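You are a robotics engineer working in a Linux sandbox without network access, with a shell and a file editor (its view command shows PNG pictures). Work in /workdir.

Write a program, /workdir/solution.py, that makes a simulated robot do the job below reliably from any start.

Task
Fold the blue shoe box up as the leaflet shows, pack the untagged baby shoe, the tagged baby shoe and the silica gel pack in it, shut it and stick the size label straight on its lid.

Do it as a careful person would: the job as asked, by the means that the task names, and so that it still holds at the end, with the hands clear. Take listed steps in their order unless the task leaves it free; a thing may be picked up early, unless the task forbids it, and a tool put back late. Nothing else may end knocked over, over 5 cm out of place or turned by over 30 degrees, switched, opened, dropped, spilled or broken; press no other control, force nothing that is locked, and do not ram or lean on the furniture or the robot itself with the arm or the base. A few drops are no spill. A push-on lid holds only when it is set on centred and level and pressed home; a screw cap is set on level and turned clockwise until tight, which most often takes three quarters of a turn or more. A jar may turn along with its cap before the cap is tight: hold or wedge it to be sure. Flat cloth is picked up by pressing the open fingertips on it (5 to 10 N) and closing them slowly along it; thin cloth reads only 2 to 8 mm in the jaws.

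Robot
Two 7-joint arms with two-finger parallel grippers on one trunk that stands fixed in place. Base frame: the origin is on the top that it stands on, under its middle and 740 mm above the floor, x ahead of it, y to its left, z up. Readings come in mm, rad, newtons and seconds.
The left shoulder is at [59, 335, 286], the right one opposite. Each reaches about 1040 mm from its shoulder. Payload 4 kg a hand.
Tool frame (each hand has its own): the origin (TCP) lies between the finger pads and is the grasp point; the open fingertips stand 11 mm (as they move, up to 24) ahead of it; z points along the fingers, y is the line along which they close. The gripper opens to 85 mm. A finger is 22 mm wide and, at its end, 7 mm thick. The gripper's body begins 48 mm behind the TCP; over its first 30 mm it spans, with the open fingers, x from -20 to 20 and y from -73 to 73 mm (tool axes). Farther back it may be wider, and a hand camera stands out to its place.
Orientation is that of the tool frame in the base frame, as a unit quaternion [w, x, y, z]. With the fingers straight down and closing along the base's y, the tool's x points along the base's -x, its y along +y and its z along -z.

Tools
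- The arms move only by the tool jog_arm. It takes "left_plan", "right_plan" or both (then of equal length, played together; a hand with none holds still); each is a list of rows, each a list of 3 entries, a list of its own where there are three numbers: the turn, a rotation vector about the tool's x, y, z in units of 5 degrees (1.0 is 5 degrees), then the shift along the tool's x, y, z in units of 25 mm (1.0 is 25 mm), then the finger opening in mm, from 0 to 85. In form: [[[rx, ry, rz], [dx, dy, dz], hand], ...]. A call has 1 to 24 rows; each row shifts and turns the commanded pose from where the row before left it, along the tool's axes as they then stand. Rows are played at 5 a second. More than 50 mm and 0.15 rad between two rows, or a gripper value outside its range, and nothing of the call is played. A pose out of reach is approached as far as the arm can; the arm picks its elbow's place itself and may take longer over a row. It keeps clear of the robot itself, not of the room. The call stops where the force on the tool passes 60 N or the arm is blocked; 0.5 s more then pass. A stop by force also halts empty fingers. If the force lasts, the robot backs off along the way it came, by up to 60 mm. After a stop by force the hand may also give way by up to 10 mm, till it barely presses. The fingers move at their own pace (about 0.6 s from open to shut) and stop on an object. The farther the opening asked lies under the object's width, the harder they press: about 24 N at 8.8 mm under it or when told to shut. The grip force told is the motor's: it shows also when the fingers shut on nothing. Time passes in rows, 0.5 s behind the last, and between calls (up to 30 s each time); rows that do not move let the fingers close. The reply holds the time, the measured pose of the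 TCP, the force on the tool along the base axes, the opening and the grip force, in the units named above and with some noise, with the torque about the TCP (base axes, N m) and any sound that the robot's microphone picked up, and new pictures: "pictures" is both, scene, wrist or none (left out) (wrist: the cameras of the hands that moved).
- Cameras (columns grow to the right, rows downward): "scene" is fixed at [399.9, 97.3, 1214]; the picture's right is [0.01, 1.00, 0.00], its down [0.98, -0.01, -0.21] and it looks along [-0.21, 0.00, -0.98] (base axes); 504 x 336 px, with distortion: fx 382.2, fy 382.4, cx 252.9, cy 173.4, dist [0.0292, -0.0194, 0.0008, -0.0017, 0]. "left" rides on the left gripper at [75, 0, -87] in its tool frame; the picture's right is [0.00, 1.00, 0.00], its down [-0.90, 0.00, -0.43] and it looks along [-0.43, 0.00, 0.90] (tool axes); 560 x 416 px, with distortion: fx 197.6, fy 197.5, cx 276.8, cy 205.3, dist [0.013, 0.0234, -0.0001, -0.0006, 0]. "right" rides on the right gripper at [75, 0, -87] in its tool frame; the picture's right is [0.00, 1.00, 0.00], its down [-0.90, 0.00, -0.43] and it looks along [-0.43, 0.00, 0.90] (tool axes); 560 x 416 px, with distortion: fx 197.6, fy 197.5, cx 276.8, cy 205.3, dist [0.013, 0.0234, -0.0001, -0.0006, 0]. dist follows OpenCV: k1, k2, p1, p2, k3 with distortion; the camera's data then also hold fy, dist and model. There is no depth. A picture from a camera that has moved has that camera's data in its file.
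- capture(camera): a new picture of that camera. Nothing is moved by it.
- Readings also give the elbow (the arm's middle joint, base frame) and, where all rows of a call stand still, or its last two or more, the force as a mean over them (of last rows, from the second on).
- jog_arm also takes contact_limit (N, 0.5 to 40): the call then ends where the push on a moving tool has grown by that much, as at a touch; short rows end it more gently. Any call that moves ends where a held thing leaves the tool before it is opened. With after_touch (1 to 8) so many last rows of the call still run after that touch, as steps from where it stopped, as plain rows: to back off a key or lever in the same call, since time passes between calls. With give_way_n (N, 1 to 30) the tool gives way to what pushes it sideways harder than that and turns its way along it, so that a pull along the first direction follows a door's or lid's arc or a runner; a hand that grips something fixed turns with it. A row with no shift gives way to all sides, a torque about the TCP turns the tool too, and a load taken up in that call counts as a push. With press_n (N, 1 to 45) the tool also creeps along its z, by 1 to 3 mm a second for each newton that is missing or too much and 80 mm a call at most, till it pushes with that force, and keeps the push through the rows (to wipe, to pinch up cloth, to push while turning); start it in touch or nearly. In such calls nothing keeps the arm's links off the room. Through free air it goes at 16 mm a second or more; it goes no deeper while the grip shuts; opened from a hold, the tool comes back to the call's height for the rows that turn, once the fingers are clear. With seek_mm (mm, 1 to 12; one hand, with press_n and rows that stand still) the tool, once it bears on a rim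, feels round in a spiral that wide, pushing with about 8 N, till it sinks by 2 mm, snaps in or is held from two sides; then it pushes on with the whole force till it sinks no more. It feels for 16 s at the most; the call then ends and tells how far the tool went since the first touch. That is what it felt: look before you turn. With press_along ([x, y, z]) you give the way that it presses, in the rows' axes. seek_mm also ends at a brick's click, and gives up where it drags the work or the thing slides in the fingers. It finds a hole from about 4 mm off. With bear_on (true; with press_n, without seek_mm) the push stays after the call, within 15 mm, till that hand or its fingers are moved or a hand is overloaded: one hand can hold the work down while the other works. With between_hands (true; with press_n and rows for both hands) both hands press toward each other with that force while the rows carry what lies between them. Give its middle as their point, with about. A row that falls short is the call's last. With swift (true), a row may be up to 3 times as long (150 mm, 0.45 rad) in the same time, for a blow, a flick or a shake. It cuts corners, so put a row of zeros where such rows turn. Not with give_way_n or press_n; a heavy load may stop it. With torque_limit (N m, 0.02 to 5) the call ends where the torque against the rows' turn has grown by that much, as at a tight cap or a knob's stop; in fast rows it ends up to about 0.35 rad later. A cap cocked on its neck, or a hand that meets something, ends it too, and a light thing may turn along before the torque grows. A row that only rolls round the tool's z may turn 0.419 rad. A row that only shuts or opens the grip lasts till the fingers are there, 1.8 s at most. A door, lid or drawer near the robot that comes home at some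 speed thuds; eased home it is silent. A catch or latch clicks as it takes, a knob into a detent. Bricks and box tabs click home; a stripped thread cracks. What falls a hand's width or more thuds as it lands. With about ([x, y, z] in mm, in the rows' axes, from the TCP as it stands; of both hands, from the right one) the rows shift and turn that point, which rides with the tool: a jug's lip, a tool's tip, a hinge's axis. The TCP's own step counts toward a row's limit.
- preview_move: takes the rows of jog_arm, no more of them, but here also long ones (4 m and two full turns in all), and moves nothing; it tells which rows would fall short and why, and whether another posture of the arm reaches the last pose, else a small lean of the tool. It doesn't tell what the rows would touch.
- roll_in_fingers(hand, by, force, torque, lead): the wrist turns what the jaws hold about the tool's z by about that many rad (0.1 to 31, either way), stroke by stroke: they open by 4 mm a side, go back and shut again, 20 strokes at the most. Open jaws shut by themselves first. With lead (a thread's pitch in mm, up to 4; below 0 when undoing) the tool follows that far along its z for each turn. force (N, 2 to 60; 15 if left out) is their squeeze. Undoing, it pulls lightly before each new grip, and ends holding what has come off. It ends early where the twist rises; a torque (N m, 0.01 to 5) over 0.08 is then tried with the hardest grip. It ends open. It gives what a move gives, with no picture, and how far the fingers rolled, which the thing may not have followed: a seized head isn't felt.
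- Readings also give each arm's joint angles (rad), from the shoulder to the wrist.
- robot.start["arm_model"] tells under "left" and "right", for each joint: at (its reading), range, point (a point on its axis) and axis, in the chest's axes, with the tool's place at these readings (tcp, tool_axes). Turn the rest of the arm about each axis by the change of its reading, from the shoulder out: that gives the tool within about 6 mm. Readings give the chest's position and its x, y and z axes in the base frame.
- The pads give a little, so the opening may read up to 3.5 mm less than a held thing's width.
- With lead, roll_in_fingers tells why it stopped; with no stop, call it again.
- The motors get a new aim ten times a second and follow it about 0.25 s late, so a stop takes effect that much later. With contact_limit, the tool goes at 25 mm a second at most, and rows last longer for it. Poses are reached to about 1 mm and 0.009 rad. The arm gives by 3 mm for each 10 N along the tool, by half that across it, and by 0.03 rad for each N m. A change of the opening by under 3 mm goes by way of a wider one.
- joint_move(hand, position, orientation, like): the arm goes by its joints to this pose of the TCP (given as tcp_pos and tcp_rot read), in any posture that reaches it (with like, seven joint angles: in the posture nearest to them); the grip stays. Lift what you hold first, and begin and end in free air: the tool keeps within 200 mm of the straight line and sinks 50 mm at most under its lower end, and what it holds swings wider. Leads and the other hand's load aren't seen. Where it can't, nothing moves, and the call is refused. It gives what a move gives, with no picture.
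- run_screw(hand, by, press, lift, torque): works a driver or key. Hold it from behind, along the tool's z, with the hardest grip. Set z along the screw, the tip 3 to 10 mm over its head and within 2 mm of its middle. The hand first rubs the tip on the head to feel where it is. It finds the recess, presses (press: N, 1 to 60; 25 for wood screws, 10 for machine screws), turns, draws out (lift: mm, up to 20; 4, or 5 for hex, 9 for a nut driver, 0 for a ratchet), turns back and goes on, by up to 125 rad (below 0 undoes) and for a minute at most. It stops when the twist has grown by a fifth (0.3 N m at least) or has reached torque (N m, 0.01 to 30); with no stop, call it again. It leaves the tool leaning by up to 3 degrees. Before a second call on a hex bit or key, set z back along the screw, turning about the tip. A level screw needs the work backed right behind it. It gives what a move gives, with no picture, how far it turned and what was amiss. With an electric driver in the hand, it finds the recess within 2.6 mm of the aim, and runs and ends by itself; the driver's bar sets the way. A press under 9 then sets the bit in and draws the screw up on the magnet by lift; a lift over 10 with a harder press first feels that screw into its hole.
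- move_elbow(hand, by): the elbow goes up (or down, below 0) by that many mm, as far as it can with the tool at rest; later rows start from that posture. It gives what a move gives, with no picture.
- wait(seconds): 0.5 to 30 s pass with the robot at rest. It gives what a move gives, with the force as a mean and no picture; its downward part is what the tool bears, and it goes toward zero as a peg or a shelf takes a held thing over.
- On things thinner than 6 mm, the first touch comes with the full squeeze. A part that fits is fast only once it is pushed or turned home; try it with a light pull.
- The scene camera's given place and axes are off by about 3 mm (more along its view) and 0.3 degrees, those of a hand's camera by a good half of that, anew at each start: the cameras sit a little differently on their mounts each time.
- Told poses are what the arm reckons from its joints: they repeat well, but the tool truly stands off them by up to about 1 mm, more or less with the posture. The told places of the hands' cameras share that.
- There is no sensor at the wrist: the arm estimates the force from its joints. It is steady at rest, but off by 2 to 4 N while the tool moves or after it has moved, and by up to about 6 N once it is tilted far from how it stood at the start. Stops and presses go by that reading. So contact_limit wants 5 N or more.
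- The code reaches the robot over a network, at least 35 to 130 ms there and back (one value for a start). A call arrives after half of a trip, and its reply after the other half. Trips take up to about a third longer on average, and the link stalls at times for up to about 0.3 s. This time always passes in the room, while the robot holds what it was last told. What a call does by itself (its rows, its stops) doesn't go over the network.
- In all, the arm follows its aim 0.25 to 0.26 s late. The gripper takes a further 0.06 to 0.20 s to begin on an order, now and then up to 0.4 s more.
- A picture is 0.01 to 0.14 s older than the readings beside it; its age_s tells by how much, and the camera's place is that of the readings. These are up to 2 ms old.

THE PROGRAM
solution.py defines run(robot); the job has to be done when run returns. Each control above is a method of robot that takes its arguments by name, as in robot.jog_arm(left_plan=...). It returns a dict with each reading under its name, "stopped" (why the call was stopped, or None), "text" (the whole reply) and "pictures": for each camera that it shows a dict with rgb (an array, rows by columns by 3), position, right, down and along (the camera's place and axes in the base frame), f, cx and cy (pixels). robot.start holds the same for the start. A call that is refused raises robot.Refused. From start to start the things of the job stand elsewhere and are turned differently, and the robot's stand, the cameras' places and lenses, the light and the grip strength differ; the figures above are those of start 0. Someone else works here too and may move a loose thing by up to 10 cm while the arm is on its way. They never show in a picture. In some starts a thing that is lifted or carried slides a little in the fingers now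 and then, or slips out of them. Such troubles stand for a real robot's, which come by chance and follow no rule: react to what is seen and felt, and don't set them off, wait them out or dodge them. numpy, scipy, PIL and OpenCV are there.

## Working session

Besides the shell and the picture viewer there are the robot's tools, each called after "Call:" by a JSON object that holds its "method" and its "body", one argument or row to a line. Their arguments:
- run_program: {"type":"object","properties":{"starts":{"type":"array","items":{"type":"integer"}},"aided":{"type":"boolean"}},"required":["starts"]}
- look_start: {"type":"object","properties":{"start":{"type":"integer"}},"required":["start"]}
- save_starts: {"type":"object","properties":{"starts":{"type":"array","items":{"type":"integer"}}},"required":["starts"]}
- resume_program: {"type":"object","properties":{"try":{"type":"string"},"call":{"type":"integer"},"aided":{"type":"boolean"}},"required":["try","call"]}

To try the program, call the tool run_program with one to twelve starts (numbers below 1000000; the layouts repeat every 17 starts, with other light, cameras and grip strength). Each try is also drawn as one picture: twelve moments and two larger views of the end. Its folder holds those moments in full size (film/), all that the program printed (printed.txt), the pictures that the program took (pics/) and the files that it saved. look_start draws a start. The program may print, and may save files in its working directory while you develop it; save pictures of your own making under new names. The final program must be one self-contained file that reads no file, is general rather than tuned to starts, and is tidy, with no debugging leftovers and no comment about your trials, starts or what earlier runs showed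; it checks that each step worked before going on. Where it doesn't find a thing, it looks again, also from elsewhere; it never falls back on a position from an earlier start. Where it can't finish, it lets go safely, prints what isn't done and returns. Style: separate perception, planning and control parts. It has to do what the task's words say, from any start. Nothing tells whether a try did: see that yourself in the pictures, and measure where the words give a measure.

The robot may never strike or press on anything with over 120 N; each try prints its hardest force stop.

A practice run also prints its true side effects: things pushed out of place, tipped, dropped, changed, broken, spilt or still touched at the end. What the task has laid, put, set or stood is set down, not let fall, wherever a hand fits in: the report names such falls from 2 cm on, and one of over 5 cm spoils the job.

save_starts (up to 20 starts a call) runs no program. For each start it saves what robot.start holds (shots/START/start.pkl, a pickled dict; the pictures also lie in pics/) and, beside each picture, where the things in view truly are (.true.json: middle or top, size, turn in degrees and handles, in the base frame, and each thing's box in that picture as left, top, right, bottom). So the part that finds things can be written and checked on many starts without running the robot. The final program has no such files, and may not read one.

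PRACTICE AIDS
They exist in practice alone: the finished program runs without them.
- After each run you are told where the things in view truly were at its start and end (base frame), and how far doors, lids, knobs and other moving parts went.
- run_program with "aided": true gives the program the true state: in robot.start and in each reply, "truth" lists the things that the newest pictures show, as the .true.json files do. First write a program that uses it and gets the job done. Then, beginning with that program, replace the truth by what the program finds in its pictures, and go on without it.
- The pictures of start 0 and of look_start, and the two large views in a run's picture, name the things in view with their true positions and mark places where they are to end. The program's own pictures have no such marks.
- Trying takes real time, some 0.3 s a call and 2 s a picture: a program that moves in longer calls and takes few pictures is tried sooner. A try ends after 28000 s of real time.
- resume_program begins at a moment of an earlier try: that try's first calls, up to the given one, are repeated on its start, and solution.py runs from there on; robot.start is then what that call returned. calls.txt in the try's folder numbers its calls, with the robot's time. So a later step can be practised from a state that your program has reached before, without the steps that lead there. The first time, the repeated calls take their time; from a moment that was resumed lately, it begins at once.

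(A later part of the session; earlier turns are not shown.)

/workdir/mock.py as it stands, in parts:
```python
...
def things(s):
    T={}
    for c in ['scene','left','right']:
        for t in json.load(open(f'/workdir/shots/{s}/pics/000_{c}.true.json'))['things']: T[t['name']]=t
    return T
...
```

```bash
cd /workdir; cat src/z2.py; echo ------; cat src/z3.py; echo -----; cat src/z4.py
```

```text
def backoff(x,h,d,w=None,**kw):
    p,R=x.cmd[h]; return x.wp(x.B.T@(p-R[:,2]*d-x.o),x.B.T@R,w,tip=False,**kw)
def back_ear2(x,A,k):
    out=90-90*k; R0=down(-90); W=lambda u,v,z,lo,lf,**kw:x.wp((k*u,v,z),lean(-90,lf)@lean(out,lo)@R0,0,**kw)
    x.go({A:[W(190,5,110,15,20),W(170,38,26,15,20)]+[W(*p) for p in[(150,30,24,15,20),(132,20,24,15,20),(112,16,28,15,20),(90,20,32,15,22),(74,32,36,15,24),(66,44,38,15,25)]]+[W(65,47,38,15,25,n=5)]},pic='scene')
    x.go({A:[W(80,15,45,15,22),W(90,0,95,15,15),W(170,-70,120,20,0)]},quiet=1)
def fold(x):
    A='right'; B='left'; s=1; wp=x.wp; Z=down(-90)
    x.frame((276,90),88); front(x,A,B,s); drag(x,B,s,(420,60),90); back(x,A,B,s)
    back_ear(x,B,s); front_ear(x,B,s); raise_side(x,B,s); roll(x,B,s); latch(x,B,s)
    x.go({B:[wp((104.5,-5,40),Z,14,tip=False,n=2),wp((104.5,0,58),Z,14,tip=False,n=2),wp((104.5,0,58),Z,0,tip=False,n=3)]})
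    at=lambda *a,**kw:earpose(x,-1,*a,**kw)
    x.go({A:[at(88,55,dz=3,step=4),at(88,75,dz=3),at(88,100,dz=3),at(88,80,dz=3),at(88,60,dz=3),at(88,55,dz=3,w=24,n=3)]},pic='scene')
    x.go({A:[backoff(x,A,110),wp((-200,-20,130),lean(180,15)@Z,0)]},pic='scene')
    slide(x,{B:0,A:0},(325,60),90)
    x.go({B:[wp((104.5,0,55),Z,0,tip=False,n=2)]})
    back_ear2(x,A,-1); front_ear(x,A,-1); raise_side(x,A,-1); roll(x,A,-1); latch(x,A,-1)
    x.go({A:[wp((-104.5,-5,34),Z,14,tip=False,n=2),wp((-104.5,-5,60),Z,14,tip=False,n=2),wp((-104.5,-5,60),Z,30,tip=False,n=2),wp((-104.5,-5,130),Z),wp((-200,-60,200),Z,85)]},pic='scene')
    x.go({B:[wp((104.5,0,58),Z,30,tip=False,n=3),wp((104.5,0,120),Z),wp((250,-100,250),Z,85)]},pic='both')
def pack(x):
    wp=x.wp; x.cap('scene'); b=x.T['blue shoe box']; BX=(b['centre'],b['yaw'])
    def world(h,p,az,w): x.frame((0,0),0); x.go({h:[wp(p,down(az),w)]},quiet=1)
    def shoe(h,name,toe,v,cam,via):
        t=x.T[name]; wall=(-1 if v>0 else 1)*(1 if toe==180 else -1); R=down(cam)
        x.frame(t['centre'],t['yaw']); p=(16*wall,-30)
        x.go({h:[wp((*p,300 if via else 150),R,22),wp((*p,80),R,22),wp((*p,32),R,22,step=10),wp((*p,32),R,0,n=4),wp((*p,300 if via else 140),R,step=25)]})
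        x.frame(*BX); Q=rz(toe-90); q=V(-20,v,0)+Q@V(*p,0)
        x.go({h:[wp((-260,-40,300),rz(-45)@Q@R)]*via+[wp(q+V(0,0,140),Q@R),wp(q+V(0,0,36),Q@R,step=12)]},pic='scene')
        x.go({h:[wp(q+V(0,0,36),Q@R,18,n=3),wp(q+V(0,0,140),Q@R,step=20)]},pic='both'); t=x.T[name]; x.p(name,x.B.T@(V(*t['centre'])-x.o),t['yaw'],t['tilt'])
    shoe('right','untagged baby shoe',180,22,90,0); world('right',(480,-560,330),-20,85)
    world('left',(420,-100,330),-100,22)
    shoe('left','tagged baby shoe',180,-33,90,1)
    h='left'; t=x.T['silica gel pack']; x.frame(*BX); x.go({h:[wp((-260,-40,200),down(-90),60)]},quiet=1)
    x.frame(t['centre'],t['yaw']); R=down(180)
    x.go({h:[wp((0,0,150),R,50),wp((0,0,9),R,50,step=20),wp((0,0,9),R,24,n=4),wp((0,0,150),R)]})
    x.frame(*BX); R=down(0)
    x.go({h:[wp((-200,-20,150),down(-90)),wp((72,-2,130),R),wp((72,-2,13),R,step=12)]},pic='scene')
    x.go({h:[wp((72,-2,13),R,38,n=3),wp((72,-2,140),R,step=15),wp((250,-100,250),down(-90),85)]},pic='both'); t=x.T['silica gel pack']; x.p('gel',x.B.T@(V(*t['centre'])-x.o),t['yaw'],t['tilt'])
class Lid:
    def __init__(s,x,b=86): s.x=x; s.H=V(0,66.5+75.5*cos(b),1.5+75.5*sin(b)); s.t0=b-90
    def flap(s,k,t,f,w=None,d=0,**kw):
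        Rl=lean(-90,t); Rf=Rl@lean(-90,f); R=Rf@lean(90-90*k,45)@down(90-90*k)
        return s.x.wp(s.H+Rl@V(0,0,129)+Rf@V(60*k,0,36)-R[:,2]*(ahead(0)+d),R,w,tip=False,**kw)
    def wing(s,k,t,e,w=None,d=0,**kw):
        Rl=lean(-90,t); Rw=Rl@rz(-k*e); R=Rw@lean(90-90*k,25)@down(90-90*k)
        return s.x.wp(s.H+Rl@V(97*k,0,0)+Rw@V(46*k,0,80)-R[:,2]*(ahead(0)+d),R,w,tip=False,**kw)
    def vee(s,t,f,cam,w=None,l=None,d=0,a=42,u=0,**kw):
        "rear fingertip on the lid, a from the crease"
        R=lean(-90,t+f/2-90 if l is None else l)@down(cam); side=1 if R[1,1]>0 else -1
        return s.x.wp(s.H+lean(-90,t)@V(u,1.5,129-a)-R[:,2]*d,R,2*a*cos(f/2)+3*sin(f/2) if w is None else w,side,**kw)
def shut(x,var=0):
    wp=x.wp; x.cap('scene'); b=x.T['blue shoe box']; x.frame(b['centre'],b['yaw']); L=Lid(x); t0=L.t0; A='right'; B='left'
    x.go({A:[wp((-260,-60,330),down(180),50),L.flap(-1,t0,0,50,90),L.flap(-1,t0,0,50,step=20),L.flap(-1,t0,0,0,n=4)]},pic='scene')
    x.go({A:[L.flap(-1,t0,f) for f in list(range(8,105,8))]},pic='scene')
    x.go({A:[L.flap(-1,t0,f) for f in (92,80,68,56)]+[L.flap(-1,t0,54,30,n=3),L.flap(-1,t0,54,30,80)]},pic='scene')
    both=lambda f:{A:f(-1),B:f(1)}
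    x.go(both(lambda k:[wp((230*k,20,300),lean(90-90*k,22)@down(90-90*k),40),L.wing(k,t0,0,40,70)]),quiet=1)
    x.go(both(lambda k:[L.wing(k,t0,0,40,step=20),L.wing(k,t0,0,0,n=4)]),pic='scene')
    x.go(both(lambda k:[L.wing(k,t0,e) for e in list(range(7,98,7))+[97]]),pic='scene')
    x.go(both(lambda k:[L.wing(k,t,np.interp(t,[30,47],[97,92])) for t in (3,10,17,24,30,36,41,45)]),pic='both')
    x.go({B:[L.wing(1,45,92,20,n=3),L.wing(1,45,92,20,70)]},pic='scene')
    x.go({B:[wp((170,-80,290),lean(-90,30)@down(-20),85),L.vee(46,52,0,85,d=70,u=35),L.vee(46,52,0,85,d=1,u=35,step=15)]},pic='scene')
    x.go({A:[L.wing(-1,45,92,20,n=3),L.wing(-1,45,92,20,70),wp((-230,-130,220),lean(-90,40)@down(-90),85)]},pic='both')
    x.go({B:[L.vee(46,f,0,u=35) for f in (52,59,66,74,82,90,98,106,112,112)]},pic='both')
    x.go({B:[L.vee(t,112,0,u=35) for t in (52,57,61,65,68)]},pic='both')
    x.go({B:[L.vee(70,112,0,76,28,u=35,n=2),L.vee(73,112,0,85,24,u=35,n=2)]+[L.vee(t,112,0,85,18,u=35) for t in (77,81,85,88,90,92)]},pic='both')
    x.go({B:[L.vee(90,112,0,85,18,d=60,u=35),wp((250,-100,250),down(-90),85)]},pic='both')
    x.wait(5); x.cap('scene')
def label(x,u,F0,l0=55,dp=13):
    wp=x.wp; h='left'; x.frame((327,458),124); e=Edge(x,(0,-46),-90,0,180)
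    U=lambda u,d,z,l,w,**kw:wp((u,-46-d,z),lean(-90,l)@e.R0,w,-e.side,**kw)
    def rep(s): t=x.T['size label']; x.p(s,t['centre'],t['yaw'],t['tilt'],t['foot_top_z'],x.T.get('label feeder',{}).get('centre'))
    x.go({h:[U(u,30,150,l0,24),U(u,20,85,l0,24),U(u,-dp+2,82,l0,24,step=10)]},quiet=1)
    x.go({h:[U(u,-dp+2,82,l0,w) for w in (18,12,6,0,0,0)]},quiet=1)
    x.go({h:[U(u,-dp-4,92,l0,0,step=4)]}); z=92; free=0; out=[]
    while z<150 and x.st['time_s']<70:
        x.wait(1); f=-x.F(h)[2]; out.append('%.0f:%.0f/%.1f'%(x.st['time_s'],z,f))
        if f<F0-1.5:
            z+=min(6,(F0-f)/2); x.go({h:[U(u,-dp-4-min(12,(z-92)*.6),z,l0,0,step=3)]},quiet=1)
    x.p(*out)
    x.go({h:[U(u,-20,170,50,0)]},pic='wrist'); rep('free')
    x.frame((276,90),88); U0=U; U=lambda d,z,w=0,l=l0,**kw:U0(20+u,d,z,l,w,**kw)
    x.go({h:[U(-dp,130,l=45),U(-dp,85)]},pic='both'); rep('over')
    for a in (44,36,26,14,5):
        x.go({h:[U(-92+79*cos(a),3+79*sin(a),step=4)]},pic='wrist'); rep(a)
    R=lean(150,25)@down(150+180); g='right'
    x.go({g:[wp((-20,40,100),R,0),wp((10+u/2,25,20),R),wp((10+u/2,25,0),R,step=6)]},pic='both'); rep('press')
    x.go({h:[U(-dp,14,6,n=3)]},pic='wrist'); rep('open')
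    for d in (-8,-3,2,8,20):
        x.go({h:[U(d,14,6,step=2)]},pic='wrist'); rep(d)
        if np.linalg.norm(x.F(h))>6: x.wait(6); x.p(x.F(h))
    x.go({h:[U(60,60,8,step=15)],g:[wp((10,25,60),R,step=15)]},pic='both'); rep('free')
------
def front(x,A,Bh,s):
    wp=x.wp; RA=lean(90+90*s,15)@lean(90,6)@down(-90); e=Edge(x,(45*s,-66.5),-90,74.5,90-90*s)
    x.go({A:[wp((-22*s,20,150),RA,0),wp((-22*s,20,15),RA)],Bh:e.above()},quiet=1)
    x.go({A:[wp((-22*s,20,-5),RA,step=6)]})
    e.stage1(Bh)
    e=Edge(x,(80*s,-66.5),-90,74.5,90-90*s)
    over=lambda t,**k:e.P(60*cos(t)+1.5*sin(t),1.5+60*sin(t)-1.5*cos(t),0,**k)
    x.go({Bh:[e.P(83,45,20)]+e.ramp()+[e.P(-10,58,0,step=15)]+[over(t) for t in (110,120,130,136,142,148,154)]},pic='scene')
    x.wait(12)
    x.go({Bh:[over(t) for t in (140,125,110,95)]+[e.C(0,64,40,n=2)]},pic='scene')
    x.go({Bh:[e.C(0,64,0,n=3)]})
    x.go({A:[wp((-22*s,20,60),RA),wp((-150*s,105,130),RA)]},quiet=1)
def latch(x,A,k):
    e=Edge(x,(0,-5),90-90*k,0,-90); c=x.clicks
    for w in (8.7,8.0,9.2,7.5):
        for z,ww in ((33,14),(33,w),(20,w),(9,w),(30,w)):
            x.go({A:[e.C(104.5,z,ww,n=3)]},pic='scene' if z==9 else None,soft=True)
        if x.clicks>c: return
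    raise RuntimeError('no click')

def front_ear(x,A,k):
    wp=x.wp; R0=down(-90); out=90-90*k
    c=lambda f,r=42,o=15:(k*(105+r*cos(f)+o*sin(f)),-67.5+r*sin(f)-o*cos(f))
    Rf=lambda f:lean(90,8*min(1,max(0,(f-60)/90)))@lean(out,25)@R0
    x.go({A:[wp((*c(0,42,32),110),Rf(0),0),wp((*c(0,42,32),16),Rf(0))]+[wp((*c(f),16),Rf(f)) for f in range(0,151,15)]+[wp((*c(162),15),Rf(170),n=4)]},pic='scene')
    x.go({A:[wp((*c(f),15),Rf(f)) for f in (145,130,115,100,85,70)]+[wp((*c(70,42,25),95),Rf(70)),wp((k*200,0,110),lean(out,12)@R0)]},pic='scene')
def back(x,A,Bh,s):
    wp=x.wp; k=-s; RB=down(90-90*s); e=Edge(x,(105*k,97),90-90*k,63,90); RP=lean(-90,15)@down(-90); T=x.T_back
    x.go({Bh:[wp((80*s,-66.5,64),RB,25,tip=False,n=2),wp((80*s,-66.5,95),RB,25),wp((50*s,28,95),RP,0),wp((50*s,28,12),RP),wp((50*s,28,-3),RP,step=6)],A:e.above()})
    e.stage1(A)
    at=lambda *a,**kw:earpose(x,k,*a,**kw)
    x.go({A:e.ramp()+[e.C(0,56,20,n=2),at(0,90),at(0,90,w=0,n=3)]})
    x.go({A:[at(t,90) for t in (3,7,12,18,25,33,41,48)]})
    x.go({A:[at(t,e) for t,e in ((55,85),(62,78),(68,71),(74,64),(79,58),(85,55),(T,55))]},pic='scene'); need(x,'back wall',75)
    x.go({A:[at(T,55,dz=-9,step=4)]})
    x.go({Bh:[wp((50*s,28,10),RP,step=6),wp((60*s,20,100),RP),wp((170*s,-60,130),RP)]},pic='scene')
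def roll(x,A,k):
    e=Edge(x,(0,-5),90-90*k,0,-90)
    I=lambda u,z,l,w,**kw:x.wp((k*u,-5,z),lean(e.az,l)@e.R0,w,-e.side,**kw)
    x.go({A:[I(235,95,15,0),I(175,95,15,0,step=20),I(135,105,15,0,step=15),I(105,110,12,0,step=15)]},quiet=1)
    x.go({A:[I(84,104,8,0,step=12),I(70,92,0,0,step=12),I(66,82,-8,0,n=3)]},quiet=1)
    x.go({A:[I(66,82,-8,w) for w in range(6,73,6)]+[I(66,80,0,72),I(66,78,8,72)]},pic='scene')
    if x.early: P=[(66,78,12,62),(66,77,12,53),(66,76,12,45),(66,72,10,44),(66,66,8,44),(67,60,6,43),(69,54,4,41),(72,48,2,38),(76,43,0,34)]
    else: P=[(66,72,8,66),(66,66,8,60),(67,60,6,54),(69,54,4,48),(72,48,2,42),(76,43,0,36)]
    x.go({A:[I(*p) for p in P[:-3]]},pic='scene',soft=True)
    x.go({A:[I(*p) for p in P[-3:]]},pic='scene',soft=True)
    x.go({A:[I(*p) for p in[(80,39,0,30),(85,36,0,25),(90,34,0,20),(95,33,0,15)]]},pic='scene',soft=True)

def stage1(s,h,top=50,pre=None):
    x=s.x; L=s.L
    for attempt in range(3):
        want=8+2.5*attempt; d=L-7
        x.go({h:[s.P(L+9,-.7,6,step=6),s.P(d,-.7,6,step=5)]},quiet=1)
        for i in range(4):
            p,R=x.meas(h); edge=d+(x.B.T@(p-x.cmd[h][0]))@s.d; f=(x.B.T@x.F(h))@s.d; x.p('  edge %.1f d %.1f f %.1f fz %.1f'%(edge,d,f,x.F(h)[2]))
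            gap=want/1.55-(edge-d)
            if gap<.8: break
            d-=gap+.5; x.go({h:[s.P(d,-.7,6,step=5)]},quiet=1)
        pre=edge-d; off=edge-L
        r=lambda t:L-np.interp(t,[0,12,40,70],[pre,pre+1.5,pre+1.5,5])
        arc=[s.P(off+r(t)*cos(t),r(t)*sin(t),6) for t in (1.5,3.5,6,10,15,21,28,35,42,50,58) if t<=top]
        x.go({h:arc[:6]})
        if np.linalg.norm(x.meas(h)[0]-x.cmd[h][0])>2.5: break
        x.go({h:[s.P(L+9,25,6)]},pic='scene')
    else: raise RuntimeError('edge')
    x.go({h:arc[6:]+[s.P((L+16)*cos(top-5),(L+16)*sin(top-5),10),s.P(L+9,45,20)]},quiet=1)
Edge.stage1=stage1
def front_ear(x,A,k):
    R=down(90-90*k); side=-1 if R[1,1]>0 else 1
    O=lambda u,v,w,z=46,**kw:x.wp((k*u,v,z),R,w,side,**kw)
    x.go({A:[O(140,-196,56,120),O(136,-196,56),O(138,-125,56,step=25),O(134,-82,58,step=15),O(108,-82,58,step=12),O(106,-68.5,45,n=2),O(72,-68.5,45,step=12),O(72,-68.5,30),O(72,-68.5,16,n=4)]},pic='scene')
    x.go({A:[O(72,-68.5,30),O(72,-68.5,45,n=2),O(104,-68.5,45,step=12),O(130,-78,54,step=12),O(134,-78,54,120)]},pic='scene')
def plunge(x,A,k,top=14):
    e=Edge(x,(0,-5),90-90*k,0,-90); C=lambda z,w,**kw:e.C(109.8-w/2,z,w,**kw); c=x.clicks
    x.go({A:[C(z,w) for z,w in ((58,33),(50,32),(43,31),(37,30))]},pic='scene',soft=True)
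    x.go({A:[C(z,w) for z,w in ((32,30),(27,29),(22,28),(top+2,27))]},pic='scene',soft=True)
    x.go({A:[C(top+2,w,n=2) for w in (23.5,20,16.5)]},pic='scene',soft=True)
    x.go({A:[C(top,w,n=2) for w in (13,)]+[e.C(104.5,top-3,9,n=3)]},pic='scene',soft=True)
    x.go({A:[e.C(104.5,33,9,n=3)]},pic='scene',soft=True)
    for w in (8.7,8.0,9.2,7.5):
        x.go({A:[e.C(104.5,33,14,n=3),e.C(104.5,20,13,n=2),e.C(104.5,14,w,n=2),e.C(104.5,9,w,n=2)]},pic='scene',soft=True)
        x.go({A:[e.C(104.5,33,w,n=3)]},pic='scene',soft=True)
        if x.clicks>c: return
    raise RuntimeError('no click')
_roll=roll; _latch=latch
def roll(x,A,k):
    if not x.plunge: return _roll(x,A,k)
    e=Edge(x,(0,-5),90-90*k,0,-90)
    I=lambda u,z,l,w,**kw:x.wp((k*u,-5,z),lean(e.az,l)@e.R0,w,-e.side,**kw)
    x.go({A:[I(235,95,15,0),I(175,95,15,0,step=20),I(135,105,15,0,step=15),I(105,110,12,0,step=15),I(84,104,8,0,step=12),I(70,92,0,0,step=12),I(66,82,-8,0,n=3)]},quiet=1)
    x.go({A:[I(66,82,-8,w) for w in range(6,73,6)]+[I(66,80,0,72),I(66,78,8,72)]},quiet=1)
    x.go({A:[I(*p) for p in [(66,78,12,62),(66,77,12,53),(66,76,12,45),(66,72,10,44),(66,66,8,44),(67,60,6,43),(69,54,4,41),(72,48,2,38),(76,43,0,34)]]},pic='scene',soft=True)
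def latch(x,A,k): return plunge(x,A,k) if x.plunge else _latch(x,A,k)
def front_ear(x,A,k):
    wp=x.wp; R0=down(-90); out=90-90*k; x.frame()
    c=lambda f,r=42,o=15:(k*(105+r*cos(f)+o*sin(f)),-67.5+r*sin(f)-o*cos(f))
    Rf=lambda f:lean(90,8*min(1,max(0,(f-60)/90)))@lean(out,25)@R0
    x.go({A:[wp((*c(-40,50,30),110),Rf(0),0),wp((*c(-40,50,30),16),Rf(0))]+[wp((*c(f),16),Rf(f)) for f in list(range(-30,121,15))+[105,90,75,60]]+[wp((*c(60,42,28),100),Rf(60))]},pic='scene')
    R=down(90-90*k); side=-1 if R[1,1]>0 else 1
    O=lambda u,v,w,z=46,**kw:x.wp((k*u,v,z),R,w,side,**kw)
    x.go({A:[O(165,-84,58,110),O(165,-84,58),O(108,-84,58,step=12),O(106,-68.5,45,n=2),O(72,-68.5,45,step=12),O(72,-68.5,30),O(72,-68.5,16,n=4)]},pic='scene')
    x.go({A:[O(72,-68.5,30),O(72,-68.5,45,n=2),O(104,-68.5,45,step=12),O(130,-78,54,step=12),O(134,-78,54,120)]},pic='scene'); need(x,SIDE[k]+' front ear',70); x.frame()
_raise=raise_side
def raise_side(x,A,k): _raise(x,A,k); need(x,SIDE[k]+' outer wall',35); x.frame()
roll=_roll
def latch(x,A,k):
    e=Edge(x,(0,-5),90-90*k,0,-90); C=lambda z,w,**kw:e.C(min(104.5,109.8-w/2),z,w,**kw); c=x.clicks
    for z in (15,11,19,9):
        x.go({A:[C(36,14.5,n=3),C(z,14.5,step=8)]},pic='scene',soft=True)
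        x.go({A:[C(z,w,n=2) for w in (11,7.5,4,0,0)]},pic='scene',soft=True)
        x.go({A:[C(34,0,n=3)]},soft=True,quiet=1)
        if x.clicks>c: break
    else: raise RuntimeError('no click')
    x.go({A:[C(34,14,n=3),C(34,10.5,n=2),C(10,10.5,step=8)]},pic='scene',soft=True)
    x.go({A:[C(34,10.5,n=3)]},pic='scene',soft=True)
-----
def raise_side(x,A,k):
    e=Edge(x,(186.5*k,20),90-90*k,79,-90); P=e.P
    x.go({A:e.above()},quiet=1)
    e.stage1(A,top=58)
    e=Edge(x,(186.5*k,-5),90-90*k,79,-90); P=e.P
    def Q(t,w=0,**kw):
        l=x.inlean*(t-20)/68; r=56-3*(t-20)/68
        return e.C(-78.5+81.8*cos(t+1)-r*sin(l),1.5+81.8*sin(t+1)+r*cos(l),w,-l,**kw)
    x.go({A:[P(80,6,20,step=20),P(67,7,20),P(45,30,20,step=12),P(22,52,15,step=15),P(3,62,5),Q(20,20,n=2),Q(20,n=3)]},pic='scene')
    x.go({A:[Q(t) for t in (28,36,45,54,63,72,80,86,89,89,89)]},pic='scene')
    x.go({A:[Q(89,40,n=2),e.C(-60,135,60),e.C(-30,130,60),e.C(0,120,60),e.C(10,175,60),e.C(70,170,0,15)]},pic='scene'); x.frame()
def latch(x,A,k):
    e=Edge(x,(0,-5),90-90*k,0,-90); C=lambda z,w,**kw:e.C(min(104.5,109.8-w/2),z,w,**kw); c=x.clicks
    x.go({A:[C(36,13.5,n=3),C(16,13.5,step=8),C(16,13.5,n=2)]},pic='scene',soft=True)
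    x.go({A:[C(36,13.5,n=2)]},soft=True,quiet=1)
    for w in (9.0,8.2,9.7,8.6,10.3,7.6):
        if x.clicks>c: break
        x.go({A:[C(36,13.5,n=2),C(36,w,n=3)]},soft=True)
        x.go({A:[C(11,w,step=8),C(11,w,n=2)]},pic='scene',soft=True)
        x.go({A:[C(36,w,n=2)]},soft=True,quiet=1)
    if x.clicks==c: raise RuntimeError('no click')
    x.go({A:[C(36,14,n=2),C(36,10.5,n=2),C(11,10.5,step=8),C(11,10.5,n=2)]},pic='scene',soft=True)
    x.go({A:[C(36,10.5,n=3)]},pic='scene',soft=True)
def gel(x):
    wp=x.wp; x.cap('scene'); b=x.T['blue shoe box']; BX=(b['centre'],b['yaw'])
    h='left'; t=x.T['silica gel pack']; x.frame(*BX); x.go({h:[wp((-260,-40,200),down(-90),60)]},quiet=1)
    x.frame(t['centre'],t['yaw']); R=down(180)
    x.go({h:[wp((0,0,150),R,50),wp((0,0,9),R,50,step=20),wp((0,0,9),R,24,n=4)]}); x.go({h:[wp((0,0,150),R)]})
    x.frame(*BX); R=down(0)
    x.go({h:[wp((-200,-20,150),down(-90)),wp((72,-2,130),R),wp((72,-2,13),R,step=12)]},pic='scene')
    x.go({h:[wp((72,-2,13),R,38,n=3),wp((72,-2,140),R,step=15),wp((250,-100,250),down(-90),85)]},pic='both'); t=x.T['silica gel pack']; x.p('gel',x.B.T@(V(*t['centre'])-x.o),t['yaw'],t['tilt'])
```

```bash
cd /workdir; cat src/z5.py; echo ------; cat src/ylib.py; echo -----; cat mock.py; cat /tmp/t4.py
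```

```text
def wingp(s,k,t,e,w=None,d=0,du=0,dz=0,lam=22,**kw):
    Rl=lean(-90,t); Rw=Rl@rz(-k*e); R=Rw@lean(90-90*k,22)@down(90-90*k)
    p=s.H+Rl@V(97*k,0,0)+Rw@V(54*k,0,72)-R[:,2]*(ahead(0)+d)+V(k*du,0,dz)
    return s.x.wp(p,Rw@lean(90-90*k,lam)@down(90-90*k),w,tip=False,**kw)
Lid.wing=wingp
def shut(x,var=0):
    wp=x.wp; x.cap('scene'); b=x.T['blue shoe box']; x.frame(b['centre'],b['yaw']); L=Lid(x,85); t0=L.t0; A='right'; B='left'
    RH=lean(-90,20)@down(-90); H=lambda z,w,**k:wp((104.5,-25-(z-45)*.36,z),RH,w,**k)
    x.go({A:[wp((-260,-60,330),down(180),50),L.flap(-1,t0,0,50,90)],B:[wp((60,-60,150),down(-90),30),H(110,30),H(45,30,step=20),H(45,0,n=3)]},quiet=1)
    x.go({A:[L.flap(-1,t0,0,50,step=20),L.flap(-1,t0,0,0,n=3)]},quiet=1)
    x.go({A:[L.flap(-1,t0,f) for f in list(range(8,105,8))+[108]*6]},quiet=1)
    x.go({A:[L.flap(-1,t0,f) for f in (96,84,72,60)]+[L.flap(-1,t0,58,30,n=3),L.flap(-1,t0,58,30,80)]},pic='scene')
    x.go({B:[H(45,30,n=3),H(120,30)]},quiet=1); x.frame()
    both=lambda f:{A:f(-1),B:f(1)}
    x.go(both(lambda k:[wp((230*k,0,260),lean(90-90*k,22)@down(90-90*k),40),L.wing(k,t0,0,40,70)]),quiet=1)
    x.go(both(lambda k:[L.wing(k,t0,0,40,step=20),L.wing(k,t0,0,0,n=4)]))
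    x.go(both(lambda k:[L.wing(k,t0,e) for e in list(range(7,98,7))+[97]]))
    T=40
    x.go(both(lambda k:[L.wing(k,t,np.interp(t,[30,42],[96,92])) for t in (3,10,17,24,30,35,T)]),pic='scene')
    off=lambda k:[L.wing(k,T,92,20,n=3),L.wing(k,T,92,20,45),L.wing(k,T,92,20,55,70,30,5)]
    x.go({B:off(1)})
    V_=lambda *a,**k:L.vee(*a,u=20,a=47,**k); f0=57
    x.go({B:[wp((170,-40,290),lean(-90,10)@down(-20),85),V_(T+1,f0,0,85,d=70),V_(T+1,f0,0,85,d=1,step=15)]},quiet=1)
    x.go({A:off(-1)+[wp((-230,-90,220),lean(-90,20)@down(-90),85)]},quiet=1)
    x.go({B:[V_(T+2,f,0) for f in (62,68,75,82,90)]},pic='scene')
    x.go({B:[V_(T+4,f,0) for f in (98,106,113,120,120)]},pic='scene')
    x.go({B:[V_(t,120,0) for t in (48,52,55)]},pic='scene')
    x.go({B:[V_(t,120,0) for t in (58,61)]},pic='both')
    x.go({B:[V_(62,120,0,60,28,n=2),V_(64,120,0,75,24,n=2),V_(66,120,0,85,20,n=2)]},pic='scene',soft=True)
    x.go({B:[V_(t,112,0,85,16) for t in (70,75,80)]},pic='scene',soft=True)
    x.go({B:[V_(t,112,0,85,16) for t in (84,88,90,92,92)]},pic='both',soft=True)
    x.go({B:[V_(90,112,0,85,16,d=60)]},pic='both')
    x.frame(); R=down(-90)
    x.go({B:[wp((0,-45,120),R,85),wp((0,-45,84),R,85),wp((0,-45,72),R,85,step=4)]},pic='scene',soft=True)
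    x.wait(3)
    x.go({B:[wp((0,-45,120),R,85,step=10),wp((100,-100,200),R,85)]},pic='both')
    x.wait(8); x.cap('scene')
------
import numpy as np, time, json, math
from scipy.spatial.transform import Rotation as Rot
np.set_printoptions(precision=1,suppress=True,linewidth=200)
def qR(q): return Rot.from_quat([q[1],q[2],q[3],q[0]]).as_matrix()
rx=lambda a:Rot.from_euler('x',a,degrees=True).as_matrix()
ry=lambda a:Rot.from_euler('y',a,degrees=True).as_matrix()
rz=lambda a:Rot.from_euler('z',a,degrees=True).as_matrix()
D=np.diag([-1.,1,-1])
V=lambda *a:np.array(a,float)
sin=lambda a:math.sin(math.radians(a)); cos=lambda a:math.cos(math.radians(a))
SH={'left':V(59,335,286),'right':V(59,-335,286)}
def down(az): return rz(az+180)@D
def lean(az,a): return Rot.from_rotvec(math.radians(a)*V(-sin(az),cos(az),0)).as_matrix()
def ahead(w): return 11.2+0.963*(math.sqrt(56.7**2-(w/2-5.5)**2)-43)
def wrap(a): return (a+180)%360-180
def split(R):
    z=-R[:,2]; ax=np.cross([0,0,1],z); n=np.linalg.norm(ax)
    t=ax/n*math.atan2(n,z[2]) if n>1e-9 else V(0,0,0)
    x=Rot.from_rotvec(-t).apply(R[:,0]); return t,math.degrees(math.atan2(x[1],x[0]))
def rho(h,p,R):
    w=p-309.5*R[:,2]-SH[h]; a=math.degrees(math.atan2(w[1],w[0])); return wrap(split(R)[1]-a),a
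def interp(h,p,R,p1,R1,step,n=1,ang=0.14):
    t0,_=split(R); t1,_=split(R1); r0,a0=rho(h,p,R); r1,a1=rho(h,p1,R1)
    y0=a0+r0; y1=a0+wrap(a1-a0)+r1
    if abs(wrap(y1-y0))<30: y1=y0+wrap(y1-y0)
    tot=np.linalg.norm(t1-t0+V(0,0,math.radians(y1-y0)))
    n=max(n,int(np.ceil(max(np.linalg.norm(p1-p)/step,tot*1.03/ang))))
    return [(p+(p1-p)*k,Rot.from_rotvec(t0+(t1-t0)*k).as_matrix()@down(y0+(y1-y0)*k)) for k in np.arange(1,n+1)/n]
class X:
    def __init__(s,robot):
        s.r=robot; s.st=robot.start; s.cmd={h:s.meas(h) for h in('left','right')}
        s.w={h:min(85,s.st[h+'_width']) if s.st[h+'_width']>2 and s.st[h+'_gripper_force']<5 else 0 for h in s.cmd}
        s.T={}; s.note(s.st); s.log=open('log.txt','w'); s.n=0; s.o=V(0,0,0); s.B=np.eye(3)
    def p(s,*a): print(*a,file=s.log,flush=True)
    def note(s,r):
        if r.get('truth'):
            for t in r['truth']: s.T[t['name'].replace('blue shoe box ','')]=dict(t)
            s.seen=[t['name'].replace('blue shoe box ','') for t in r['truth']]
    def meas(s,h): return np.array(s.st[h+'_tcp_pos'],float),qR(s.st[h+'_tcp_rot'])
    def F(s,h): return np.array(s.st[h+'_ft_force'])
    def frame(s,o=None,yaw=None):
        if o is None: t=s.T['blue shoe box']; o=t['centre']; yaw=t['yaw']
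        s.o=V(o[0],o[1],0); s.B=rz(yaw); s.yaw=yaw
    def wp(s,p,R,w=None,side=0,tip=True,step=45,n=1):
        "box-frame waypoint; side: which pad face (tool y sign) is the point; tip: at the fingertip's level"
        return dict(p=V(*p),R=R,w=w,side=side,tip=tip,step=step,n=n)
    def path(s,h,pts):
        out=[];p,R=s.cmd[h]; w=s.w[h]
        for k in pts:
            if k['w'] is not None: w=k['w']
            R1=s.B@k['R']; p1=s.o+s.B@k['p']-R1@V(0,k['side']*w/2,ahead(w) if k['tip'] else 0)
            out+=[(q,Q,w) for q,Q in interp(h,p,R,p1,R1,k['step'],k['n'])]; p,R=p1,R1
        return out
    def rows(s,h,path):
        out=[];p,R=s.cmd[h]
        for q,Q,w in path:
            out.append([list(map(float,Rot.from_matrix(R.T@Q).as_rotvec()/math.radians(5))),list(map(float,R.T@(q-p)/25)),float(w)]); p,R=q,Q; s.w[h]=w
        s.cmd[h]=(p,R); return out
    def go(s,plans,pic=None,quiet=False,soft=False,**kw):
        import re
        paths={h:s.path(h,v) for h,v in plans.items()}
        n=max(len(v) for v in paths.values())
        for h in plans: paths[h]=paths[h]+[paths[h][-1]]*(n-len(paths[h]))
        i=0; again=0
        while i<n:
            k={h+'_plan':s.rows(h,v[i:i+24]) for h,v in paths.items()}
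            if pic and i+24>=n: k['pictures']=pic
            s.st=s.r.jog_arm(**k,**kw); s.n+=1; s.note(s.st); s.clicks=getattr(s,'clicks',0)+s.st['text'].count('click')
            extra=[l for l in s.st['text'].split('\n') if not l.startswith(('left_','right_','chest','time_s','left joints','right joints','stops so far'))]
            if extra: s.p('   !',s.n,extra)
            if s.st['stopped'] or 'out of reach' in s.st['text']:
                idle={h:s.cmd[h] for h in s.cmd if h not in paths}
                for h in (s.cmd if s.st['stopped'] else plans): s.cmd[h]=s.meas(h)
                for h,c in idle.items():
                    if np.linalg.norm(c[0]-s.cmd[h][0])>2.5:
                        st=s.st; s.r.jog_arm(**{h+'_plan':s.rows(h,[(q,Q,s.w[h]) for q,Q in interp(h,*s.cmd[h],*c,8)])}); s.n+=1
                m=re.search(r'stopped in row (\d+).*held thing left',s.st['text'])
                if m and again<4:
                    again+=1; i+=max(0,int(m.group(1))-2)
                    br={h:[(q,Q,v[i][2]) for q,Q in interp(h,*s.cmd[h],*v[i][:2],45)] for h,v in paths.items()}; nb=max(map(len,br.values()))
                    paths={h:br[h]+br[h][-1:]*(nb-len(br[h]))+v[i+1:] for h,v in paths.items()}; n=n-i-1+nb; i=0; continue
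                if not kw and not soft: s.cap('scene'); raise RuntimeError('stop')
                break
            i+=24
        if not quiet: s.p(s.n,'t%.0f'%s.st['time_s'],*['%s err %s F %s w %.1f'%(h[0],s.B.T@(s.meas(h)[0]-s.cmd[h][0]),s.B.T@s.F(h),s.st[h+'_width']) for h in plans])
        if pic: s.angles()
        return s.st
    def wait(s,t): s.st=s.r.wait(seconds=t); s.n+=1
    def cap(s,c):
        r=s.r.capture(camera=c); s.n+=1; s.note(r); s.angles(); return r
    def angles(s):
        b=s.T.get('blue shoe box',{})
        ab=lambda k:''.join(w[0] for w in k.split())
        s.p('   ANG',s.n,' '.join('%s=%.0f'%(ab(k),s.T[k]['now']) for k in s.seen if 'now' in s.T[k] and 'shoe' not in k),'box' if 'blue shoe box' in s.seen else 'old',b.get('centre'),b.get('yaw'),b.get('tilt',''))
import pickle
_go=X.go
def go(s,*a,**k):
    try: return _go(s,*a,**k)
    finally: s.keep()
def keep(s):
    s.states=getattr(s,'states',{}); s.states[s.n]=dict(cmd={h:(p.tolist(),R.tolist()) for h,(p,R) in s.cmd.items()},w=dict(s.w),o=s.o.tolist(),yaw=s.yaw)
    json.dump(s.states,open('state.json','w'))
def restore(s,d,n):
    s.cmd={h:(np.array(p),np.array(R)) for h,(p,R) in d['cmd'].items()}; s.w=d['w']; s.frame(d['o'],d['yaw']); s.n=n
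X.go=go; X.keep=keep; X.restore=restore
def angles(s):
    b=s.T.get('blue shoe box',{}); ab=lambda k:''.join(w[0] for w in k.split())
    a={ab(k):s.T[k]['now'] for k in s.seen if 'now' in s.T[k] and 'shoe' not in k}
    for k in s.seen:
        if k.endswith('ear') and k.split()[1][0]+'w' not in a:
            ax=np.array(s.T[k]['axis'])@s.B; sg=(1 if k.split()[1]=='front' else -1)
            if k.startswith('left'): ax=-ax
            a[k.split()[1][0]+'w~']=math.degrees(math.atan2(ax[2]*sg,-ax[1]))%360
    s.p('   ANG',s.n,' '.join('%s=%.0f'%kv for kv in sorted(a.items())),'box' if 'blue shoe box' in s.seen else 'old',b.get('centre'),b.get('yaw'),b.get('tilt',''))
X.angles=angles
-----
import pickle,json,numpy as np,copy
from scipy.spatial.transform import Rotation as Rot
def things(s):
    T={}
    for c in ['scene','left','right']:
        for t in json.load(open(f'/workdir/shots/{s}/pics/000_{c}.true.json'))['things']: T[t['name']]=t
    return T
class Mock:
    class Refused(Exception): pass
    def __init__(s,n):
        s.start=pickle.load(open(f'/workdir/shots/{n}/start.pkl','rb')); s.start['truth']=list(things(n).values())
        s.r={k:copy.deepcopy(v) for k,v in s.start.items() if k!='pictures'}; s.r['stopped']=None; s.r['text']=''; s.trace={'left':[],'right':[]}; s.calls=0
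    def pose(s,h):
        w,x,y,z=s.r[h+'_tcp_rot']; return np.array(s.r[h+'_tcp_pos'],float),Rot.from_quat([x,y,z,w]).as_matrix()
    def jog_arm(s,left_plan=None,right_plan=None,**kw):
        from solution import arm_posture
        s.calls+=1
        if left_plan and right_plan: assert len(left_plan)==len(right_plan)
        for h,pl in (('left',left_plan),('right',right_plan)):
            if not pl: continue
            assert 1<=len(pl)<=24; json.dumps(pl)
            p,R=s.pose(h)
            for t,d,w in pl:
                assert np.linalg.norm(d)*25<=50 and np.radians(np.linalg.norm(t)*5)<=0.15 and 0<=w<=85,(t,d,w)
                p=p+R@np.array(d)*25; R=R@Rot.from_rotvec(np.array(t)*5,degrees=True).as_matrix(); s.trace[h].append((p,R,w))
            x,y,z,q=Rot.from_matrix(R).as_quat(); s.r[h+'_tcp_pos']=p.tolist(); s.r[h+'_tcp_rot']=[q,x,y,z]; s.r[h+'_width']=w
            s.r[h+'_joint angles']=[0]*6+[np.radians(arm_posture(h,p,R)[2])*(-1 if h=='left' else 1)]
        s.r['time_s']+=0.5+0.2*len(left_plan or right_plan)
        return copy.deepcopy(s.r)
    def wait(s,seconds): s.r['time_s']+=seconds; return copy.deepcopy(s.r)
    def capture(s,camera): return {'pictures':{camera:s.start['pictures'][camera]},'truth':s.start['truth']}
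import sys; sys.path.insert(0,'/workdir')
from ptest import *
t=time.time(); S1=[first_stretch(s) for s in (1,-1)]; S2={s:second_stretch(s) for s in (1,-1)}; S3=[last_stretch(s) for s in (1,-1)]; print(time.time()-t,len(S1[0].hands[0]),len(S1[0].box))
ims=[]
for s in map(int,sys.argv[1:]) if sys.argv[1:] else range(17):
    B,th,TM=layout(s); room=roomof(th,TM); t=time.time(); o=[]; cur=B; D=[(B,{},(90,90,120))]
    try:
        for i in range(3):
            st,path=choose_place([S1,i and [S2[-side]],S3][i],cur,[{},i and {**WALLS_UP,**side_folded(side)},OPEN_BOX][i],room)
            if i==0:
                side=st.side
                if path: h,pr=pusher([cur]+path,room); o.append('%s %s'%(h[0],pr['press'][1].p.round()))
            goal=path[-1] if path else cur; lack=slide_path(cur,goal,box_cloud([[{},{**WALLS_UP,**side_folded(side)},OPEN_BOX][i]]),room)[0]
            o.append('s%+d (%.0f %.0f %.0f) %s lack %.0f'%(st.side,*goal,[round(m[2]) for m in st.margins(goal,room)],lack)); cur=goal
            D.append((goal,[WALLS_UP,{**WALLS_UP,**side_folded(side)},OPEN_BOX][i],[(0,255,255),(255,0,255),(255,255,255)][i]))
    except Trouble as e: o.append(str(e))
    print(s,'%.0fs'%(time.time()-t),*o,sep=' | ',flush=True)
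    im=tabledraw(TM,D,th,.2); cv2.putText(im,str(s),(5,20),0,.7,(255,255,0),2); ims.append(im)
mosaic(ims,4)
```

```bash
cd /workdir; python3 /tmp/t4.py; python3 - <<'E'
from mock import things
for s in range(17):
    T=things(s); print(s,*['%s(%.0f,%.0f,%.0f)'%(n[:5],*T[n]['centre'][:2],T[n]['yaw']) for n in ('blue shoe box','untagged baby shoe','tagged baby shoe','silica gel pack','size label') if n in T], [k for k in T if 'shoe' not in k and 'label' not in k and 'gel' not in k])
E
```

```text
0.21671581268310547 3890 998
0 | 3s | r [ 0. 40. 10.] | s+1 (385 175 100) [17, 28, 1, 20, 31] lack 0 | s-1 (340 175 100) [33, 29, 78, 27, 44] lack 0 | s+1 (295 125 80) [43, 5, 9, 96, 65] lack 0
1 | 12s | l [ 0. 40. 10.] | s-1 (445 -125 130) [182, 19, 20, 11, -20] lack 0 | s+1 (445 -125 110) [106, 35, 188, 99, 104] lack 0 | s-1 (355 -200 160) [213, 11, 14, 40, 17] lack 0
2 | 4s | l [ 0. 40. 10.] | s-1 (385 -150 90) [60, 20, 66, 17, 20] lack 0 | s+1 (385 -150 90) [60, 68, 92, 58, 43] lack 0 | s-1 (310 -125 100) [82, 17, -3, 55, 55] lack 0
3 | 4s | l [ 0. 40. 10.] | s-1 (385 -100 100) [42, 21, 101, 26, 16] lack 0 | s+1 (385 -100 100) [42, 19, 124, 58, 36] lack 0 | s-1 (310 -125 100) [82, 17, -3, 87, 81] lack 0
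4 | 5s | l [ 0. 40. 10.] | s-1 (415 -25 90) [30, 4, 41, 27, 17] lack 0 | s+1 (415 -25 90) [30, 93, 168, 114, 89] lack 0 | s+1 (295 125 80) [97, 5, 9, 61, 66] lack 0
5 | 7s | r [ 0. 40. 10.] | s+1 (370 250 100) [86, 42, -13, -10, 26] lack 0 | s-1 (370 250 100) [57, 50, 52, 81, 84] lack 0 | s+1 (310 175 80) [82, 4, 5, 36, 71] lack 0
6 | 5s | r [ 0. 40. 10.] | s+1 (400 225 100) [56, 62, -16, 21, 20] lack 0 | s-1 (400 225 100) [27, 79, 57, 78, 69] lack 0 | s+1 (310 150 80) [82, 0, 13, 102, 48] lack 0
7 | 3s | l [ 0. 40. 10.] | s+1 (415 25 90) [30, 41, 4, 27, 13] lack 0 | s-1 (415 25 90) [30, 168, 93, 66, 68] lack 0 | s+1 (295 125 80) [97, 5, 9, 70, 66] lack 0
8 | 3s | r [ 0. 40. 10.] | s+1 (415 125 90) [30, 89, 6, 28, 17] lack 0 | s-1 (415 125 90) [30, 127, 76, 51, 58] lack 0 | s+1 (310 125 80) [82, -3, 17, 145, 81] lack 0
9 | 2s | l [ 0. 40. 10.] | s-1 (385 -150 90) [60, 20, 66, 24, 22] lack 0 | s+1 (385 -150 90) [60, 68, 92, 91, 63] lack 0 | s-1 (310 -125 100) [82, 17, -3, 44, 65] lack 0
10 | 5s | l [ 0. 40. 10.] | s-1 (385 -225 80) [71, -15, 49, -2, 11] lack 15 | s+1 (385 -225 80) [42, 65, 65, 124, 110] lack 0 | s-1 (310 -150 100) [82, 13, 0, 35, 70] lack 0
11 | 3s | l [ 0. 40. 10.] | s-1 (385 -175 80) [30, 1, 28, 20, 36] lack 0 | s+1 (355 -175 80) [31, 81, 43, 116, 81] lack 0 | s-1 (310 -150 100) [41, 13, 0, 108, 72] lack 0
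12 | 6s | l [ 0. 40. 10.] | s+1 (400 75 80) [27, 79, 8, 14, -2] lack 0 | s-1 (415 100 90) [30, 136, 80, 35, 25] lack 0 | s+1 (310 125 80) [82, -3, 17, 80, 59] lack 0
13 | 3s | l [ 0. 40. 10.] | s-1 (385 -150 90) [60, 20, 66, 24, 22] lack 0 | s+1 (385 -150 90) [60, 68, 92, 94, 74] lack 0 | s-1 (310 -125 100) [82, 17, -3, 64, 71] lack 0
14 | 15s | l [-150.   40.   10.] | s+1 (445 -175 -60) [68, -23, 25, 0, -17] lack 16 | s-1 (550 25 -10) [159, 17, 27, 48, 17] lack 0 | s+1 (295 175 20) [255, 24, -13, 96, 4] lack 0
15 | 2s | l [ 0. 40. 10.] | s-1 (385 -150 90) [60, 20, 66, 24, 22] lack 0 | s+1 (385 -150 90) [60, 68, 92, 144, 123] lack 0 | s-1 (310 -125 100) [82, 17, -3, 70, 81] lack 0
16 | 3s | l [ 0. 40. 10.] | s+1 (415 25 90) [30, 41, 4, 27, 25] lack 0 | s-1 (415 50 90) [30, 156, 88, 57, 17] lack 0 | s+1 (295 125 80) [97, 5, 9, 86, 66] lack 0
0 blue (227,219,84) untag(237,-278,-35) tagge(230,-121,86) silic(94,-75,128) size (261,594,76) []
1 blue (480,-92,144) untag(803,-417,-26) tagge(653,-372,136) silic(444,-440,-110) size (184,-48,110) []
2 blue (267,-253,76) untag(228,-683,-142) tagge(235,-560,87) silic(16,-487,-23) size (212,137,127) []
3 blue (314,-191,107) untag(249,-605,30) tagge(0,-446,-98) silic(86,-591,-9) size (185,157,53) []
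4 blue (291,38,112) untag(218,-415,-36) tagge(217,-276,77) silic(75,-224,137) size (256,393,90) []
5 blue (313,265,101) untag(97,-198,58) tagge(204,-29,141) silic(101,-33,-21) size (108,531,83) []
6 blue (338,244,74) untag(55,-139,65) tagge(313,-176,-44) silic(102,23,57) size (286,624,101) []
7 blue (313,76,87) untag(32,-156,10) tagge(222,-278,92) silic(152,-185,16) size (341,421,102) []
8 blue (247,144,99) untag(296,-234,-168) tagge(36,-191,136) silic(160,-324,-162) size (335,554,126) []
9 blue (326,-256,93) untag(289,-712,-173) tagge(157,-555,-108) silic(9,-506,41) size (186,102,57) []
10 blue (258,-279,71) untag(18,-518,124) tagge(225,-663,25) silic(392,-486,136) size (167,49,102) []
11 blue (263,-201,63) untag(236,-665,-163) tagge(0,-484,23) silic(215,-531,6) size (215,152,64) []
12 blue (308,91,86) untag(233,-392,-143) tagge(299,-250,113) silic(119,-111,140) size (301,424,99) []
13 blue (293,-202,106) untag(151,-710,-5) tagge(346,-654,-1) silic(161,-519,80) size (193,122,87) []
14 blue (238,221,-119) untag(86,656,72) tagge(166,528,-116) silic(33,569,-177) size (206,-90,-126) ['leaflet']
15 blue (338,-176,88) untag(293,-594,19) tagge(67,-599,65) silic(204,-498,-139) size (139,118,81) []
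16 blue (276,90,88) untag(356,-306,-113) tagge(11,-168,103) silic(157,-242,171) size (327,458,124) []
```

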